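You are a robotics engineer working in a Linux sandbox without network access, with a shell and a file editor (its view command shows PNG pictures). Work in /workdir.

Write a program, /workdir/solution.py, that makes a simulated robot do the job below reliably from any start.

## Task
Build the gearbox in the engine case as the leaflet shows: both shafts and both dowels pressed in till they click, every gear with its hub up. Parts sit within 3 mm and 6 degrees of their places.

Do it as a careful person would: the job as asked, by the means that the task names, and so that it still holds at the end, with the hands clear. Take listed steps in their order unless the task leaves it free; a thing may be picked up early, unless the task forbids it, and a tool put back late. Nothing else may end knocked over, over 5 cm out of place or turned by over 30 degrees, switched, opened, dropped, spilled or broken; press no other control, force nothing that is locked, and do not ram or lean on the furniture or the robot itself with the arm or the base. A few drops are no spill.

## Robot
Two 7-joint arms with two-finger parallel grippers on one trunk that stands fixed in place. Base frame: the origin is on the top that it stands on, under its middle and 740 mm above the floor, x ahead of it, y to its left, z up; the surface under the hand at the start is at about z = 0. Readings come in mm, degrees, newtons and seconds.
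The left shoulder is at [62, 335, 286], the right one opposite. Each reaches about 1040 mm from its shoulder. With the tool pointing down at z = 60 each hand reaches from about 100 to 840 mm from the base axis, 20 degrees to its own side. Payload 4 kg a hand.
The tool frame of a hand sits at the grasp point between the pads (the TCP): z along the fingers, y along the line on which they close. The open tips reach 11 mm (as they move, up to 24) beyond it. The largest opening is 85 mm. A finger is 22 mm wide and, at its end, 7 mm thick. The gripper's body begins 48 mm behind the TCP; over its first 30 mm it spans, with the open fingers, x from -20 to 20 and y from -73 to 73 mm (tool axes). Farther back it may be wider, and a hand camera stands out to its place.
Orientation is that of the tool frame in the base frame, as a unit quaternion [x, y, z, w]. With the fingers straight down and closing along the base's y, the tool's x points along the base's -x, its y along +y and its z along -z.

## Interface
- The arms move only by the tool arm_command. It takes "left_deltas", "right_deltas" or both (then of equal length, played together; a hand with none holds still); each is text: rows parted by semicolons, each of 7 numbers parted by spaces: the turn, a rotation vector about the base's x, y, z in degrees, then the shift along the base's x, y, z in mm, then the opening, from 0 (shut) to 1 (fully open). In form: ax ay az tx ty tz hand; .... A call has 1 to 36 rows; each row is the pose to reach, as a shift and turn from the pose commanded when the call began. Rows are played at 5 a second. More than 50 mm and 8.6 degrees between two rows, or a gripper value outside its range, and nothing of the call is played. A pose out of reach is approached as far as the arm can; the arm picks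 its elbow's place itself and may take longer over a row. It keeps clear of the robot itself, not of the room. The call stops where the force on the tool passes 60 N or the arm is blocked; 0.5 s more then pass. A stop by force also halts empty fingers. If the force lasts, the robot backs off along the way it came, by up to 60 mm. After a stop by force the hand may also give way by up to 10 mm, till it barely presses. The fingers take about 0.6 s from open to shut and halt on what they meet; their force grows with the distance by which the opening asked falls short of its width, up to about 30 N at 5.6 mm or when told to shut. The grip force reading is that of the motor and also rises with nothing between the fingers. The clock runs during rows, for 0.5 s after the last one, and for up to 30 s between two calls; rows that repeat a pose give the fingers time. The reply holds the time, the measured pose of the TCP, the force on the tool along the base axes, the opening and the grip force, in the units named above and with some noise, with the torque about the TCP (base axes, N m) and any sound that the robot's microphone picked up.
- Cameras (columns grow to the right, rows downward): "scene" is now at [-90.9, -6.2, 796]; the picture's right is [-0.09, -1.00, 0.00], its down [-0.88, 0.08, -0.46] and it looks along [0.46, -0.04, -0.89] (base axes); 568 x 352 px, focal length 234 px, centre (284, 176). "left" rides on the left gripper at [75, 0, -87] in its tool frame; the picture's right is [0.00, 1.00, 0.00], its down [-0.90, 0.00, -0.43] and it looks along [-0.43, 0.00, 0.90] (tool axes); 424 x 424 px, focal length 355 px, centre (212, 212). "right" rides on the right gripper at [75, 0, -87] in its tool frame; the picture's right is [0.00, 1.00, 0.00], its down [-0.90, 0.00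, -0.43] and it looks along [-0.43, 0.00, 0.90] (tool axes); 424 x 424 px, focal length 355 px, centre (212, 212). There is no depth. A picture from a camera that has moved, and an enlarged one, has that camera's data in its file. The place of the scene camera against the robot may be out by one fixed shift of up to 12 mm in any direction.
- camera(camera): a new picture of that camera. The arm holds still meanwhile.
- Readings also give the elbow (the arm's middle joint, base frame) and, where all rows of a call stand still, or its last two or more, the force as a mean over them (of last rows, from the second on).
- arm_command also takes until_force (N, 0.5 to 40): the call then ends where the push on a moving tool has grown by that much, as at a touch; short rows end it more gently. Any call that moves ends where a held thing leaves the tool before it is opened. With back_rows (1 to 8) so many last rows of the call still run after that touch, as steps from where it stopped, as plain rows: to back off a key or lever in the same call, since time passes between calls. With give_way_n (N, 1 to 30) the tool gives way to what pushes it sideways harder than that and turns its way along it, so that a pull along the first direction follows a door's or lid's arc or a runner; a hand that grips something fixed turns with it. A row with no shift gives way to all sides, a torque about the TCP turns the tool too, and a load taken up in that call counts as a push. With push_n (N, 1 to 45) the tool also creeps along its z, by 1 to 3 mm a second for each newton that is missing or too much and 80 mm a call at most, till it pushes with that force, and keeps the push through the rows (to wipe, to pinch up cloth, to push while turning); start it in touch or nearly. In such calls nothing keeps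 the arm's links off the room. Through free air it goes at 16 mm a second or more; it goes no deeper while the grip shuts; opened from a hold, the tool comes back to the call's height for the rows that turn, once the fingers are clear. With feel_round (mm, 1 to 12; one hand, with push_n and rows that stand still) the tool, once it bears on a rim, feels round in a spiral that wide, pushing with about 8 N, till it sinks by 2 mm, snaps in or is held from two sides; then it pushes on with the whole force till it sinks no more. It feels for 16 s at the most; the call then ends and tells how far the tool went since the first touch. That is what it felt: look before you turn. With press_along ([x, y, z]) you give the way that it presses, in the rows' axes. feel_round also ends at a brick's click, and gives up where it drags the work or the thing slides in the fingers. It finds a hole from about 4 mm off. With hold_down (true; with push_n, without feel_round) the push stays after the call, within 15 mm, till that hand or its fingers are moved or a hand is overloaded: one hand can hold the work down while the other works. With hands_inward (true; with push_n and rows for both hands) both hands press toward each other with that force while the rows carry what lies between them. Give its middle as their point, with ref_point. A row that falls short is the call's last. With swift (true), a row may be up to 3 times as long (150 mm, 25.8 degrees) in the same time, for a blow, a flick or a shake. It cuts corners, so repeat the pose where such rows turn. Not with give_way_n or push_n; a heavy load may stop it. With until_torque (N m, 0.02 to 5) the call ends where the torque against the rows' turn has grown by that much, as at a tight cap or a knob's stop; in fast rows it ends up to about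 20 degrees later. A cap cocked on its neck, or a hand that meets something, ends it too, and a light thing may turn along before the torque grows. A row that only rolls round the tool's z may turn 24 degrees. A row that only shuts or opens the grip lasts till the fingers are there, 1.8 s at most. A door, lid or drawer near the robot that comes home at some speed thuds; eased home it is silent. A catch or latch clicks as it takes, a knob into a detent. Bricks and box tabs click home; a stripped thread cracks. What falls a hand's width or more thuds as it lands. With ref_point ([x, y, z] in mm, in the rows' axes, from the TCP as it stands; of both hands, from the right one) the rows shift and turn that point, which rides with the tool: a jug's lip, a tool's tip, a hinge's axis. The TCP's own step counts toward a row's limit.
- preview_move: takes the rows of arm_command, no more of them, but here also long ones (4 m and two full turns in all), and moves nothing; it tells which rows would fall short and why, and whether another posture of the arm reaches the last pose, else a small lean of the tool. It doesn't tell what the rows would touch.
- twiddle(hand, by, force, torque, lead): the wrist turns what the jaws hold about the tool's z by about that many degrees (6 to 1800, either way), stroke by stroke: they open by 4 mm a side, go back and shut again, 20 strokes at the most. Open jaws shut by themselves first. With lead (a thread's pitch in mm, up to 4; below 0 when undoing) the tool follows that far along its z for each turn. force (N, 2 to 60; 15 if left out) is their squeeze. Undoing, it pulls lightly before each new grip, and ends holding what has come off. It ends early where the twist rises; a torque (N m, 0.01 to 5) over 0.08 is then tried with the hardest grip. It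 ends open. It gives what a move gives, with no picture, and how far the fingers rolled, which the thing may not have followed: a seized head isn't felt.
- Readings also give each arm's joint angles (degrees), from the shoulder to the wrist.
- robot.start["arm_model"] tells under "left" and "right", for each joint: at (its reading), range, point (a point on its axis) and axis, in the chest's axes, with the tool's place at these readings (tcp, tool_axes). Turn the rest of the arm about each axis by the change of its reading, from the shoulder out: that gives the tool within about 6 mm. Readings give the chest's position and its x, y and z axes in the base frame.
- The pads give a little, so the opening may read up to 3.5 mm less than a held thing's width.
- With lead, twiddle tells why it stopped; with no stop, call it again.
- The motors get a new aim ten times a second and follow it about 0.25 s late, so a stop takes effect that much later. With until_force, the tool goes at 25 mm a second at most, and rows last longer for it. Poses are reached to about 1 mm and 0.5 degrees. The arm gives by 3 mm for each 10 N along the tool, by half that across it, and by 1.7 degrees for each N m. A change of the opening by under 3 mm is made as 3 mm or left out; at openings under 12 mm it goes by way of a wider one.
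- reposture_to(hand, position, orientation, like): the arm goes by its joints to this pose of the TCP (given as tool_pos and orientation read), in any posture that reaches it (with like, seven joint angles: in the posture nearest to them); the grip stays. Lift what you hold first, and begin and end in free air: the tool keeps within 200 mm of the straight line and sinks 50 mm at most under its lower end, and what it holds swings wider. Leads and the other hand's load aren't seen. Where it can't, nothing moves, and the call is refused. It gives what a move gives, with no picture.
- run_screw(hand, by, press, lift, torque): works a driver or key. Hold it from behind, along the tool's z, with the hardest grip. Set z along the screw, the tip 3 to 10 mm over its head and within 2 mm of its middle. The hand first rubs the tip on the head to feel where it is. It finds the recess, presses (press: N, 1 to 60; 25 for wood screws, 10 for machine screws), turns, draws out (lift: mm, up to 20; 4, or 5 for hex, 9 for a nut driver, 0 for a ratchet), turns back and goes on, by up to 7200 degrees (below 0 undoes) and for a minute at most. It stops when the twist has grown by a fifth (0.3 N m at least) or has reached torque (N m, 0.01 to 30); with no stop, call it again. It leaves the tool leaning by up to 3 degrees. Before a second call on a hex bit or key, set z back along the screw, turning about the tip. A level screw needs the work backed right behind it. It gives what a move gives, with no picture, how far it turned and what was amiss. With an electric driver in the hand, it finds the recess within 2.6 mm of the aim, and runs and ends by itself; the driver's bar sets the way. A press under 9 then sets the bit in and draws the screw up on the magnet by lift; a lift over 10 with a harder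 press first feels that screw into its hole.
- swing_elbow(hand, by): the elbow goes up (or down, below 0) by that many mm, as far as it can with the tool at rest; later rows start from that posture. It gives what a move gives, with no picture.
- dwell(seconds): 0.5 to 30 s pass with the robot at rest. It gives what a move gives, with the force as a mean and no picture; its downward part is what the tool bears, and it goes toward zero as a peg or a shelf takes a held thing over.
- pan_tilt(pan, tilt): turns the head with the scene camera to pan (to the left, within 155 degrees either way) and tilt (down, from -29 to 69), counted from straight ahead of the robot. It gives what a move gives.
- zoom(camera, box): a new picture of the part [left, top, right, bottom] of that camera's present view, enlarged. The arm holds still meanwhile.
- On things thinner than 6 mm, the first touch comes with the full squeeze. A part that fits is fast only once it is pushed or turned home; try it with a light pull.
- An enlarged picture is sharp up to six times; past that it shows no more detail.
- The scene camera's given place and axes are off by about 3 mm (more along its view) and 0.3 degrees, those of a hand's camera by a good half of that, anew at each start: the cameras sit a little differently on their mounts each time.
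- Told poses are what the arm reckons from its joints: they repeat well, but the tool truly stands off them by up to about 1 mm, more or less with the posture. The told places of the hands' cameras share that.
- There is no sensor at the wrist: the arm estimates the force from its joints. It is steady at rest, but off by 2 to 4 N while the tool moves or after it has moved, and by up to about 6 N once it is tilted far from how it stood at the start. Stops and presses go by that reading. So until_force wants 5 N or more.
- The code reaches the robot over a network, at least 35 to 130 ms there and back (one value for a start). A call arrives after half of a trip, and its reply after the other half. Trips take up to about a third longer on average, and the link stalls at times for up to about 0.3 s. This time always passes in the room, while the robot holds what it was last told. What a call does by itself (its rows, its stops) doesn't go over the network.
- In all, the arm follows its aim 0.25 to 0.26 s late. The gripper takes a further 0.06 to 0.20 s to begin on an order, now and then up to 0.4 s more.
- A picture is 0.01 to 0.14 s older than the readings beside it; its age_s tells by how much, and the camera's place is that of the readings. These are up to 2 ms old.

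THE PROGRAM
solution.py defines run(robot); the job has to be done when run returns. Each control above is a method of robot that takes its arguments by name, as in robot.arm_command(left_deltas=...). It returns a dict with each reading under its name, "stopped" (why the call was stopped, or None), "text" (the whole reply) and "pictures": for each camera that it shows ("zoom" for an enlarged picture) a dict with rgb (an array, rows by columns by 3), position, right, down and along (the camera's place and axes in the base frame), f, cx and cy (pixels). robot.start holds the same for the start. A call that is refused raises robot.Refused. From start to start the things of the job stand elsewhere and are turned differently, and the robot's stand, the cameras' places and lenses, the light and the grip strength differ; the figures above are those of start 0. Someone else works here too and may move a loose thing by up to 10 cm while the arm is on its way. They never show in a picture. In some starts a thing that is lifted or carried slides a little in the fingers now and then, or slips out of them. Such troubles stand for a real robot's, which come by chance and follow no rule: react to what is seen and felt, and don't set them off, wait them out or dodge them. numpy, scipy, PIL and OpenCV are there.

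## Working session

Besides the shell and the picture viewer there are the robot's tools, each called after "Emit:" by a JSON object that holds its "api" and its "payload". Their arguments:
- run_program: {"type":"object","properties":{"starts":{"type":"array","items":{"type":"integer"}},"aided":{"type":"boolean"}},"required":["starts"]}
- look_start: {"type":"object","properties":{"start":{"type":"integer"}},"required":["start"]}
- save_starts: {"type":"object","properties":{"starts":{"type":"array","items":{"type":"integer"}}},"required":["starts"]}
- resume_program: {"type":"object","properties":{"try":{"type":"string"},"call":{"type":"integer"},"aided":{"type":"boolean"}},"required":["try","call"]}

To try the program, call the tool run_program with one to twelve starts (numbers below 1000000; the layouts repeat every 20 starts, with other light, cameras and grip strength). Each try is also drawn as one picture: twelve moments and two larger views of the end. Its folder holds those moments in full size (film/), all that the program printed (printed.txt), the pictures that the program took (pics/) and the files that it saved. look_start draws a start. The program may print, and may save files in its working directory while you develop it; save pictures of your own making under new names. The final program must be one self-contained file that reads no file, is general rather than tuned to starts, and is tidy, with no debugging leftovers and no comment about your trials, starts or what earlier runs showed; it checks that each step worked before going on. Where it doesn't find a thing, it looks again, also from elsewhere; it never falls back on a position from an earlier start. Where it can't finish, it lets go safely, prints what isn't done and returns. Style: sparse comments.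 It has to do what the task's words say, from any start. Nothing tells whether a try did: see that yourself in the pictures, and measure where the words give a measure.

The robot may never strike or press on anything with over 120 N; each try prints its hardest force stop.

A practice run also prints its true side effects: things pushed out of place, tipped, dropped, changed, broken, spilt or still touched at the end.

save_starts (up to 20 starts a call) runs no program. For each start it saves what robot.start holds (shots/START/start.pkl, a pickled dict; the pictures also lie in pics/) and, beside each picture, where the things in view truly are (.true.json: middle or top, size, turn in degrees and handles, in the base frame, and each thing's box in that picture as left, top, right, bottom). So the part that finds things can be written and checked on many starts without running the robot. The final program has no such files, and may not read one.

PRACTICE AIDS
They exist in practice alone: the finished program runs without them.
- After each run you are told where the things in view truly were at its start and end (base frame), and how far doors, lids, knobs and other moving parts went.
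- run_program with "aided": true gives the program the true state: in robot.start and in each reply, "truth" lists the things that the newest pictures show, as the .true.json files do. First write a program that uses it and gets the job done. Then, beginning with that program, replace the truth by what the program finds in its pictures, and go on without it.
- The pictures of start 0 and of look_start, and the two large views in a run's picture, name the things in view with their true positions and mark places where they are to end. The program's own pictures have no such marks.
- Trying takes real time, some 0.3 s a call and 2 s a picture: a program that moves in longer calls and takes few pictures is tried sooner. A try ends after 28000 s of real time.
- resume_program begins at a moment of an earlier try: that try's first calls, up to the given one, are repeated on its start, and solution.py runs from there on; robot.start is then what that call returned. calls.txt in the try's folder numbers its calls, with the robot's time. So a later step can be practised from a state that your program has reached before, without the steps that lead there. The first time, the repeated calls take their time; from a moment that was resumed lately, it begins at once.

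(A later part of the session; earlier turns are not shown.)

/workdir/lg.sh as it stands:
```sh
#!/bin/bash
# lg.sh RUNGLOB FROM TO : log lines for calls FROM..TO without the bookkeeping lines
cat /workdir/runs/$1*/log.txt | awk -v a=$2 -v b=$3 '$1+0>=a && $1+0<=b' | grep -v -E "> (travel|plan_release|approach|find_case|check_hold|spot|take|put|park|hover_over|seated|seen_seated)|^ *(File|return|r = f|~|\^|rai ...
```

```bash
cd /workdir && ./lg.sh 055_start225 0 20 | head -40; echo ...; ./lg.sh 055_start225 135 300 220 | head -220; ls runs/055_start225
```

```text
 1 1.4 . arm l [445.8 112.2 234.1] az180 t0.0 F [-0.3 -0.8 1. ] w 85.1 
 2 4.0 . arm l [319.6 329.7 229.7] az220 t0.2 F [ 0.6 -2.3 1.2] w 85.1 
 3 4.9 . swi l {'by': 200} [319.9 329.4 229.7] az220 t0.1 F [ 0.6 -2.4 1.2] w 85.1 
 4 6.6 . rep l [319.7 330.3 229.8] az220 t0.1 F [ 0.8 -0.6 0.8] w 85.1 
 5 9.8 . arm l [289.4 400.2 230.1] az-50 t0.2 F [ 0.8 -0.9 0.6] w 85.1 
 6 12.2 . rep l [150.2 474.9 279.9] az20 t0.1 F [-0.4 -0.6 1.1] w 85.1 
 7 13.4 . arm r [ 459.2 -289.7 240. ] az180 t0.0 F [ 0.1 -0.6 -1. ] w 85.1 
 8 15.5 . arm r [ 319.3 -330.5 230.1] az140 t0.1 F [-0.5 -1. -0.5] w 85.1 
 9 18.3 . swi r {'by': 200} [ 319.7 -330.2 230. ] az140 t0.2 F [-0.6 0.9 -1.6] w 85.1 
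 10 22.8 . rep r [ 319.7 -330.1 229.5] az140 t0.1 F [-0.5 -0.3 -1.4] w 85.1 
 11 26.0 . arm r [ 289.5 -399.7 229.5] az50 t0.1 F [-0.1 0.4 -0.8] w 85.1 
 12 28.5 . rep r [ 150.1 -474.9 279.8] az-20 t0.2 F [ 0.4 -1.2 -1. ] w 85.1 
 12 28.5 > survey 
 19 29.8 > align 
 20 43.4 . rep r [ 347.4 -338. 279.9] az65 t0.4 F [-0.5 -0.7 -0.1] w 85.1 
<run_path>.Trouble: the middle black gear cannot be found


 try: _run(_Robot(robot))
 stage()
 if step() is not False:
 if 'cannot be found' in str(e) or len(_S['troubles']) > MAX_TROUBLES or len({t.split(':')[1] for t in _S['troubles'][-3:]} | {len(_S['troubles']) > 2}) == 2 and len(_S['troubles']) > 2 and 'slip' not
<run_path>.Abort: too many troubles

...
135 238.4 . arm l [275.6 -53. 161.2] az-75 t0.4 F [0. 1.1 2. ] w 44.8 
136 242.6 . arm l {'uf': 8} [275.2 -52.6 92.4] az-75 t0.4 F [-0.2 -0.3 1.2] w 44.8 
137 244.0 . arm l [275.2 -52.6 92.4] az-75 t0.4 F [ 0. -0.5 1.4] w 56.9 
138 245.7 . arm l [275.1 -53.1 169.6] az-75 t0.4 F [ 0.7 -0.1 0.2] w 56.9 
139 245.7 ~ polish 0.85 [275.2 -53. 75.9] moved [-0.5 0. 0.2] tilt 0.4
139 245.7 = True None
139 245.7 > advance middle black gear
140 249.4 . rep l [ 270.1 -198.7 194.3] az-26 t9.8 F [1.2 1.1 1.5] w 56.9 
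141 252.5 . rep l [ 219. -306.4 219.7] az15 t20.0 F [0.7 1.1 2. ] w 56.9 
142 254.0 . arm l [ 219.7 -306.5 218.8] az15 t20.1 F [0.3 1.4 1.3] w 70.0 
142 254.0 > examine middle black gear
143 254.0 ~ find 0.57 [ 161.3 -320.3 15. ] moved [-2.3 1.2 -1.5] tilt 32.3
143 254.0 ~ find 0.57 [ 161.3 -320.3 15. ] moved [ -7.3 -0.1 -10. ] tilt 32.3
143 254.0 ~ find 0.57 [ 161.3 -320.3 15. ] moved [2.7 2.5 7.1] tilt 32.3
143 254.0 = False None
144 254.0 ~ find 0.37 [ 161.5 -320.2 15.1] moved [ 0.2 -0.3 -0.9] tilt 33.4
144 254.0 ~ find 0.22 [ 179.5 -310.6 20.6] moved [1.3 0.1 4.6] tilt 16.2
144 254.0 ~ find 0.12 [ 182.3 -344.2 14.6] moved [ 0.2 0.3 -1.4] tilt 23.3
144 254.0 ~ find 0.21 [ 111.2 -345. 15.4] moved [-0.8 0.3 -0.6] tilt 29.7
144 254.0 ~ find 0.16 [ 245.8 -350.6 19.8] moved [2.9 0.1 3.8] tilt 44.4
144 254.0 ~ find 0.25 [ 169.4 -334.6 12.5] moved [-2.7 -1.6 -3.5] tilt 37.1
144 254.0 ~ find 0.20 [ 190.7 -327.8 10.6] moved [ 19.4 -12.5 -5.4] tilt 45.6
144 254.0 ~ find 0.19 [ 195.9 -325.6 20.9] moved [-7.7 5.1 4.9] tilt 46.6
144 254.0 ~ find 0.18 [ 120.5 -373.4 2.7] moved [ 6.9 11.9 -13.3] tilt 48.4
144 254.0 ~ find 0.39 [ 158.9 -320.8 10.9] moved [11.4 19.9 -5.1] tilt 31.8
144 254.0 ~ find 0.16 [ 220.4 -325.7 16.8] moved [-17.8 4.2 0.8] tilt 36.5
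144 254.0 ~ find 0.16 [ 121. -409. 5.3] moved [ 1.2 11. -10.7] tilt 46.3
144 254.0 ~ find 0.11 [ 61.2 -386.6 30.3] moved [-18.6 6.5 14.3] tilt 8.9
144 254.0 ~ find 0.17 [ 168.7 -223.8 12. ] moved [12.8 20. -4. ] tilt 15.1
144 254.0 TROUBLE the middle black gear is not where it was
144 254.0 > recover middle black gear
145 261.7 . arm l [ 219.7 -306.5 218.8] az15 t20.1 F [0.2 1.3 1.3] w 79.9 
145 261.7 > survey 
146 264.7 . rep l [ 307.8 -113.3 232.4] az-9 t9.9 F [ 0.8 -0.2 2.2] w 79.9 
147 267.5 . rep l [269.9 129.7 200.1] az-40 t0.3 F [0.6 0.9 1.8] w 79.9 
148 270.5 . rep l [292.1 359.5 246.5] az-10 t0.1 F [ 0.1 -1.1 0.4] w 79.9 
149 273.5 . rep l [150.2 475. 280.3] az20 t0.3 F [0.2 0.8 1.1] w 79.9 
150 274.5 . arm l [150.4 475. 280.2] az20 t0.3 F [0.1 0.8 1.2] w 79.9 
157 275.7 > search middle black gear
158 286.7 . rep r [ 384.5 -246.4 258.6] az105 t0.1 F [-1.2 -1.2 -1.1] w 72.7 
159 287.8 . arm r [ 384.4 -246.8 258.8] az105 t0.1 F [-1.2 -1.2 -1.2] w 72.7 
159 287.8 > examine middle black gear
160 287.8 ~ find 0.35 [ 399.2 -246.3 36.7] moved [10.3 -9.5 0.7] tilt 97.8
160 287.8 ~ find 0.41 [ 363.6 -233.1 50.4] moved [-17. -0.4 1.4] tilt 91.2
160 287.8 ~ find 0.41 [ 363.4 -219.5 62.8] moved [-9. 9.1 0.8] tilt 91.2
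160 287.8 = False None
162 296.8 . rep r [ 271.9 -105.9 248.2] az135 t0.0 F [-1.3 -2.7 -0.8] w 72.7 
163 298.1 . arm r [ 272.2 -106. 248.2] az135 t0.1 F [-1. -2.3 -0.3] w 85.1 
163 298.1 > examine middle black gear
164 298.1 ~ find 0.63 [ 256.3 -107.3 31.8] moved [-11.2 -10. 6.8] tilt 99.1
164 298.1 ~ polish 0.55 [ 256.2 -107.3 32.2] moved [-0.1 0.1 0.4] tilt 99.8
164 298.1 ~ polish 0.56 [ 256.2 -107.2 32.5] moved [-0.1 0.1 0.7] tilt 99.7
164 298.1 ~ polish 0.56 [ 256. -107.1 33.4] moved [-0.3 0.3 1.6] tilt 99.5
164 298.1 ~ polish 0.60 [ 255.9 -106.8 35. ] moved [-0.4 0.5 3.1] tilt 99.4
164 298.1 ~ polish 0.63 [ 255.6 -106.7 36.4] moved [-0.7 0.7 4.6] tilt 99.4
164 298.1 ~ polish 0.57 [ 256. -107. 33.7] moved [-0.3 0.3 1.9] tilt 99.4
164 298.1 ~ find 0.61 [ 255.2 -106.2 38.6] moved [ -6.2 -10.6 0.6] tilt 99.6
164 298.1 ~ find 0.54 [ 260.3 -105. 46.8] moved [ 4.9 -10.9 -4.2] tilt 99.9
164 298.1 = True t99
164 298.1 middle black gear (array([ 256.5, -107.6, 30.3]), 99)
164 298.1 smallest silver gear (array([157.9, 213.5, 15.5]), 25)
164 298.1 large black gear (array([151.2, -91.4, 13.7]), 16)
164 298.1 bronze bush (array([ 245. , -380.3, 6. ]), 2)
164 298.1 first dowel (array([373.4, 134.7, 17.8]), 86)
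164 298.1 second dowel (array([262.5, 154. , 17.1]), 91)
164 298.1 case [275.9 -11.5 14. ] scene [-1.1 -0.2 -3.6] lens [array([ 74.1, -0.1, -88.4]), array([ 73.9, 0.8, -86.9])]
164 298.1 > advance middle black gear
165 307.7 . rep r [ 298.8 -355.2 270.8] az57 t0.1 F [-1.4 -0.4 -1.9] w 85.1 
166 310.6 . rep r [ 149.6 -474.7 279.6] az-20 t0.0 F [-2. 0.2 -1.1] w 85.1 
167 311.6 . arm r [ 150.1 -474.8 279.8] az-20 t0.0 F [-2.2 -0.7 -1. ] w 85.1 
168 315.3 . rep l [260.1 320.1 200. ] az0 t0.2 F [1.4 1. 0.5] w 79.9 
169 318.8 . rep l [255.6 -92.7 239.8] az-90 t0.2 F [-0.8 -0.6 2.5] w 79.9 
170 320.1 . arm l [256.8 -92.8 239.8] az-90 t0.3 F [0.2 0.4 2.6] w 70.0 
170 320.1 > examine middle black gear
171 320.1 ~ find 0.42 [251.1 -94.6 34.4] moved [-5.4 13. 4.1] tilt 103.1
171 320.1 ~ find 0.42 [251. -96.4 42.5] moved [-5.5 13.1 2.4] tilt 103.1
171 320.1 ~ find 0.52 [ 266.8 -112.9 20.6] moved [10.4 -7.2 0.1] tilt 81.7
171 320.1 ~ polish 0.27 [ 266.4 -112.4 17.7] moved [-0.4 0.5 -3. ] tilt 81.2
171 320.1 ~ polish 0.28 [ 266.5 -112.3 17.6] moved [-0.3 0.5 -3.1] tilt 81.2
171 320.1 ~ polish 0.30 [ 266.8 -112.3 17.3] moved [ 0. 0.5 -3.3] tilt 81.1
171 320.1 ~ polish 0.29 [ 266.7 -112.3 17.4] moved [-0.2 0.5 -3.2] tilt 81.0
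171 320.1 ~ polish 0.31 [ 266.7 -112.2 17. ] moved [-0.2 0.6 -3.7] tilt 80.7
171 320.1 ~ polish 0.29 [ 266.6 -112.3 17.2] moved [-0.3 0.6 -3.5] tilt 81.1
171 320.1 ~ refine 0.13 [ 266.6 -114. 30.4] moved [0.1 0.6 0. ] tilt 90.0
171 320.1 = True t90
172 328.4 . arm l [ 266.1 -119.8 104.7] az-89 t0.1 F [-0.9 0.8 2.8] w 50.0 
172 328.4 = grasp 6.6 left [ 266.7 -120. 47.4] w 36 open 50
173 329.9 . arm l [ 266.6 -119.9 67.3] az-89 t0.1 F [0.1 1. 1.6] w 50.0 
174 329.9 ~ polish -0.00 [ 266.7 -115.1 30.4] moved [ 0. -1.1 0. ] tilt 90.0
175 331.9 . arm l {'uf': 8} [ 266.7 -120.3 46.8] az-89 t0.1 F [0.1 1.1 3.8] w 50.0 
176 333.8 . arm l [ 266.8 -120. 47.4] az-90 t0.3 F [-1.4 0.3 2.2] w 0.0 
176 333.8 TROUBLE the middle black gear is not between the fingers
176 333.8 > recover middle black gear
177 335.0 . arm l [ 266.8 -119.9 47.2] az-89 t0.1 F [-1. 0.9 1.2] w 10.1 
177 335.0 > survey 
178 336.5 . arm l [ 266.4 -120. 120.5] az-90 t0.2 F [ 0. -0.9 2.4] w 10.1 
179 340.1 . rep l [404.1 309.9 242.6] az-35 t0.2 F [-0.4 -0.2 0.7] w 10.1 
180 343.5 . rep l [150.3 475.3 280.6] az20 t0.2 F [ 0.1 -1.1 0.8] w 10.1 
181 344.5 . arm l [150.3 475.2 280.4] az20 t0.2 F [ 0. -1.1 0.8] w 10.1 
188 345.6 middle black gear (array([ 266.6, -114. , 30.4]), 90)
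188 345.6 smallest silver gear (array([157.9, 213.5, 15.5]), 25)
188 345.6 large black gear (array([151.2, -91.4, 13.7]), 16)
188 345.6 bronze bush (array([ 245. , -380.3, 6. ]), 2)
188 345.6 first dowel (array([373.4, 134.7, 17.8]), 86)
188 345.6 second dowel (array([262.5, 154. , 17.1]), 91)
188 345.6 case [275.8 -11.3 14. ] scene [-1.1 -0.2 -3.6] lens [array([ 74.1, -0.1, -88.4]), array([ 73.9, 0.8, -86.9])]
188 345.6 > advance middle black gear
189 356.5 . rep l [259.9 319.7 199.5] az0 t0.3 F [-0.3 0.6 1.8] w 10.1 
190 359.2 . rep l [381.5 109.3 235.6] az-46 t10.1 F [-1.2 2.8 0.7] w 10.1 
191 361.8 . rep l [ 266.1 -158.3 194.9] az270 t20.2 F [-2.2 0.8 4. ] w 10.1 
192 363.6 . arm l [ 266.5 -158.1 195.2] az-90 t20.1 F [-2.2 0.8 3.4] w 70.0 
192 363.6 > examine middle black gear
193 363.6 ~ find 0.46 [ 252.6 -109.1 33.4] moved [-14. 4.9 3.1] tilt 126.0
193 363.6 ~ find 0.41 [ 264.4 -110.7 45.8] moved [-2.2 8.7 7.1] tilt 54.1
193 363.6 ~ find 0.53 [ 252.2 -114.9 20.4] moved [-14.4 -6.3 -1.6] tilt 60.2
193 363.6 ~ polish 0.50 [ 252.4 -115. 20.6] moved [ 0.2 -0.1 0.2] tilt 60.1
193 363.6 ~ polish 0.51 [ 251.8 -114.6 20. ] moved [-0.4 0.2 -0.4] tilt 60.1
193 363.6 ~ polish 0.52 [ 252.4 -114.8 20.2] moved [ 0.2 0.1 -0.2] tilt 60.1
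193 363.6 ~ polish 0.53 [ 252.1 -114.9 20.5] moved [-0.1 -0.1 0.1] tilt 60.1
193 363.6 ~ polish 0.53 [ 252. -115.6 21.6] moved [-0.2 -0.7 1.2] tilt 60.1
193 363.6 ~ polish 0.53 [ 252.4 -115.1 20.8] moved [ 0.2 -0.2 0.4] tilt 60.1
193 363.6 = True t60
194 374.4 . rep l [ 253.3 -128.3 105.2] az270 t0.3 F [-0.6 -1.4 2. ] w 70.0 
195 375.8 . arm l [ 253.4 -128.4 105.2] az270 t0.3 F [-0.6 -1.5 2. ] w 50.0 
195 375.8 = grasp 7.3 left [ 252.9 -128. 49. ] w 36 open 50
196 377.3 . arm l [ 252.3 -128.2 69.1] az270 t0.3 F [-0.2 0.7 2.3] w 50.0 
197 377.3 ~ polish 0.23 [ 252.8 -121.7 31.9] moved [-0.1 0.3 -0. ] tilt 60.2
198 379.3 . arm l {'uf': 8} [ 253. -127.7 48.5] az270 t0.3 F [-0.9 0.4 3.5] w 50.0 
199 381.0 . arm l [ 253.1 -127.9 48.7] az270 t0.3 F [-1. 0.5 3.3] w 0.0 
199 381.0 TROUBLE the middle black gear is not between the fingers
199 381.0 > recover middle black gear
200 382.2 . arm l [ 253.1 -127.8 48.7] az270 t0.3 F [-0.9 0.5 3.3] w 10.1 
200 382.2 > survey 
201 383.9 . arm l [ 252.9 -128.1 140.4] az270 t0.1 F [-0.6 0.3 -0.7] w 10.1 
202 387.6 . rep l [402.7 304.2 252. ] az-35 t0.2 F [ 1.4 -1.1 2. ] w 10.1 
203 391.0 . rep l [150. 475.6 280. ] az20 t0.2 F [1.3 0.2 0.6] w 10.1 
204 392.0 . arm l [150.1 475.4 279.6] az20 t0.2 F [0.9 0.1 0.3] w 10.1 
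211 393.2 middle black gear (array([ 252.9, -122. , 31.9]), 60)
211 393.2 smallest silver gear (array([157.9, 213.5, 15.5]), 25)
211 393.2 large black gear (array([151.2, -91.4, 13.7]), 16)
211 393.2 bronze bush (array([ 245. , -380.3, 6. ]), 2)
211 393.2 first dowel (array([373.4, 134.7, 17.8]), 86)
211 393.2 second dowel (array([262.5, 154. , 17.1]), 91)
211 393.2 case [275.8 -11.3 14. ] scene [-1.1 -0.2 -3.6] lens [array([ 74.1, -0.1, -88.4]), array([ 73.9, 0.8, -86.9])]
211 393.2 > advance middle black gear
212 404.1 . rep l [352.5 300.2 258.4] az-37 t10.7 F [0.2 2.2 1.4] w 10.1 
213 407.2 . rep l [252.4 -35.9 224. ] az-90 t19.9 F [-0.4 2.3 -0.4] w 10.1 
214 408.7 . arm l [252.8 -36. 224.1] az-90 t19.9 F [0.6 1.2 0.8] w 70.0 
214 408.7 > examine middle black gear
215 408.7 ~ find 0.43 [ 241.6 -109.1 30.6] moved [-11.3 12.9 -1.3] tilt 97.9
215 408.7 ~ find 0.44 [ 250.8 -106.3 50.5] moved [-2.2 14.1 8.7] tilt 98.0
215 408.7 ~ find 0.42 [ 252.2 -111. 16.7] moved [-0.7 12.4 -5.4] tilt 97.8
215 408.7 = False None
216 408.7 ~ find 0.27 [217.6 -77.3 10.6] moved [ 1.6 -2.2 -5.4] tilt 38.7
216 408.7 ~ find 0.22 [ 266.6 -107.1 12.4] moved [-2.4 -8.2 -3.6] tilt 51.3
216 408.7 ~ find 0.27 [184.1 -15.3 13.8] moved [ 8.1 -0.3 -2.2] tilt 34.7
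216 408.7 ~ find 0.14 [ 182.4 -127.6 18.4] moved [0.3 1.3 2.4] tilt 37.4
216 408.7 ~ find 0.28 [186. -14.5 19.3] moved [-5.4 -4.1 3.3] tilt 34.9
216 408.7 ~ find 0.27 [184.7 -51.2 15.1] moved [ 2.5 -2.3 -0.9] tilt 32.8
216 408.7 ~ find 0.19 [ 398.6 -164.2 22.7] moved [15.7 -7.6 6.7] tilt 24.5
216 408.7 ~ find 0.14 [ 185.2 -126.4 16.6] moved [ -6.2 -12.1 0.6] tilt 34.0
216 408.7 ~ find 0.17 [ 355.1 -116. 14.9] moved [-4. -2.5 -1.1] tilt 48.1
216 408.7 ~ find 0.27 [183.3 -49.4 9.5] moved [23.4 6.4 -6.5] tilt 31.7
216 408.7 ~ find 0.12 [ 281.7 -119.5 12.8] moved [-11.2 13.2 -3.2] tilt 43.2
216 408.7 ~ find 0.17 [ 181.2 -130.1 10.8] moved [22.9 -0.4 -5.2] tilt 17.4
216 408.7 ~ find 0.08 [ 129.7 -164.8 7.8] moved [ 6.8 7.1 -8.2] tilt 41.0
216 408.7 ~ find 0.17 [ 182.3 -132.1 17.3] moved [-17.6 16. 1.3] tilt 26.6
216 408.7 TROUBLE the middle black gear is not where it was
216 408.7 > recover middle black gear
217 415.5 . arm l [252.7 -36. 224. ] az-90 t19.9 F [0.6 1.3 0.9] w 79.9 
218 415.5 ~ polish 0.17 [275.7 -11.3 73. ] moved [-0.1 -0. -3. ] tilt 0.2
218 415.5 = False None
219 419.4 . rep l [249.9 -29.6 245.8] az-47 t11.0 F [-0.6 0.7 -0.8] w 79.9 
220 423.0 . rep l [260.6 -11.4 277.9] az-0 t0.2 F [-0.6 -0.8 0.7] w 79.9 
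221 424.0 . arm l [260.5 -11.4 277.7] az-0 t0.2 F [ 0. -0.5 0.9] w 79.9 
222 424.0 ~ refine 0.84 [275.3 -10.7 27. ] moved [-0.5 0.6 -0. ] tilt 0.0
223 424.0 ~ polish 0.12 [275.4 -11.1 77.1] moved [ 0.1 -0.4 1.1] tilt 0.3
223 424.0 = False None
223 424.0 > survey 
224 428.2 . rep l [259.9 320. 199.8] az-0 t0.3 F [0. 0.9 0.6] w 79.9 
225 431.6 . rep l [149.8 475.1 279.8] az20 t0.3 F [ 0.3 -1.1 1. ] w 79.9 
226 432.6 . arm l [150. 475. 279.7] az20 t0.3 F [ 0.3 -1. 1.1] w 79.9 
233 433.8 > search middle black gear
234 444.0 . rep l [259.9 320.3 199.7] az-0 t0.1 F [0.8 0.7 1.4] w 79.9 
235 447.1 . rep l [346.7 145. 237.5] az-75 t0.3 F [-1.3 -0.6 1.5] w 79.9 
236 450.2 . rep l [275.5 -88.3 247.5] az210 t0.1 F [1.1 0. 2.3] w 79.9 
237 451.4 . arm l [275.5 -88.1 247.7] az210 t0.1 F [ 1. -0.1 2.4] w 85.1 
237 451.4 > examine middle black gear
238 451.4 ~ find 0.39 [ 257.4 -110.7 24.1] moved [-10.9 -13.4 -0.9] tilt 84.9
238 451.4 ~ find 0.44 [250.9 -95.5 38.2] moved [-11.3 0.2 0.2] tilt 95.1
238 451.4 ~ find 0.42 [248.8 -96.4 50.1] moved [-7.3 -2.4 -0.9] tilt 95.1
238 451.4 = False None
240 460.7 . rep l [ 384.4 -218.3 219.3] az255 t0.3 F [0.4 1.5 0. ] w 85.1 
241 461.7 . arm l [ 384.2 -218.1 219.2] az255 t0.3 F [ 0.1 1.3 -0.3] w 85.1 
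241 461.7 > examine middle black gear
242 461.7 ~ find 0.27 [ 380.4 -237. 36. ] moved [-8.4 -0.2 -0. ] tilt 91.5
242 461.7 ~ find 0.40 [ 364. -233.6 50.4] moved [-16.6 -0.9 1.4] tilt 91.6
242 461.7 ~ find 0.42 [ 363.6 -215.9 66.7] moved [-8.8 12.8 4.7] tilt 91.6
242 461.7 = False None
244 470.8 . rep l [295.7 -67.3 264.1] az217 t0.2 F [0.6 0.5 1. ] w 85.1 
245 473.5 . rep l [179.6 127.9 229.1] az180 t0.4 F [ 0.7 -0.7 0.9] w 85.1 
246 474.6 . arm l [179.7 127.7 229. ] az180 t0.3 F [ 0.8 -0.8 0.8] w 85.1 
246 474.6 > examine middle black gear
247 474.6 ~ find 0.49 [162.6 116.6 7.3] moved [ -6.7 -13.5 1.3] tilt 78.9
247 474.6 ~ find 0.50 [160.5 112.8 18. ] moved [ -4.6 -15.1 -1. ] tilt 78.9
247 474.6 ~ find 0.50 [167.7 124.9 32.6] moved [ 6.9 -0.9 0.6] tilt 101.8
247 474.6 ~ polish 0.53 [167.7 125.1 32.4] moved [ 0. 0.2 -0.3] tilt 101.9
247 474.6 ~ polish 0.52 [167.7 124.8 32.6] moved [ 0. -0.1 -0.1] tilt 101.9
247 474.6 ~ polish 0.52 [167.7 124.9 32.7] moved [-0. 0. 0.1] tilt 101.9
247 474.6 ~ polish 0.51 [167.8 124.2 32. ] moved [ 0.1 -0.7 -0.6] tilt 101.8
247 474.6 ~ polish 0.49 [167.9 125. 31.7] moved [ 0.2 0.1 -0.9] tilt 101.7
247 474.6 ~ polish 0.52 [167.7 124.1 32.3] moved [ 0.1 -0.8 -0.3] tilt 101.8
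247 474.6 = True t102
247 474.6 middle black gear (array([167.7, 124.9, 32.6]), 102)
247 474.6 smallest silver gear (array([157.9, 213.5, 15.5]), 25)
247 474.6 large black gear (array([151.2, -91.4, 13.7]), 16)
247 474.6 bronze bush (array([ 245. , -380.3, 6. ]), 2)
247 474.6 first dowel (array([373.4, 134.7, 17.8]), 86)
247 474.6 second dowel (array([262.5, 154. , 17.1]), 91)
247 474.6 case [275.8 -11.3 14. ] scene [-1.1 -0.2 -3.6] lens [array([ 74.1, -0.1, -88.4]), array([ 73.9, 0.8, -86.9])]
calls.txt
film
film.png
fits.pkl
log.txt
mosaic019.pkl
mosaic157.pkl
mosaic188.pkl
mosaic211.pkl
mosaic233.pkl
mosaic273.pkl
mosaic296.pkl
o023_find_case.jpg
o025_examine.jpg
o028_take.jpg
o034_find_case.jpg
o035_check_hold.jpg
o044_examine.jpg
o047_take.jpg
o054_find_case.jpg
o055_check_hold.jpg
o064_examine.jpg
o067_take.jpg
o073_find_case.jpg
o074_check_hold.jpg
o079_seen_seated.jpg
o085_examine.jpg
o086_spot.jpg
o088_examine.jpg
o091_take.jpg
o098_find_case.jpg
o099_check_hold.jpg
o104_seen_seated.jpg
o106_examine.jpg
o109_take.jpg
o115_find_case.jpg
o116_check_hold.jpg
o121_seen_seated.jpg
o124_examine.jpg
o127_take.jpg
o133_find_case.jpg
o134_check_hold.jpg
o139_seen_seated.jpg
o143_examine.jpg
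o144_spot.jpg
o160_examine.jpg
o164_examine.jpg
o171_examine.jpg
o174_take.jpg
o193_examine.jpg
o197_take.jpg
o215_examine.jpg
o216_spot.jpg
o218_seen_seated.jpg
o222_find_case.jpg
o223_seen_seated.jpg
o238_examine.jpg
o242_examine.jpg
o247_examine.jpg
o255_examine.jpg
o258_take.jpg
o277_examine.jpg
o284_examine.jpg
o285_spot.jpg
o301_examine.jpg
o305_examine.jpg
o310_examine.jpg
o314_examine.jpg
o323_find_case.jpg
pics
printed.txt
solution.py
state144.pkl
state176.pkl
state199.pkl
state216.pkl
state260.pkl
state285.pkl
state372.pkl
```

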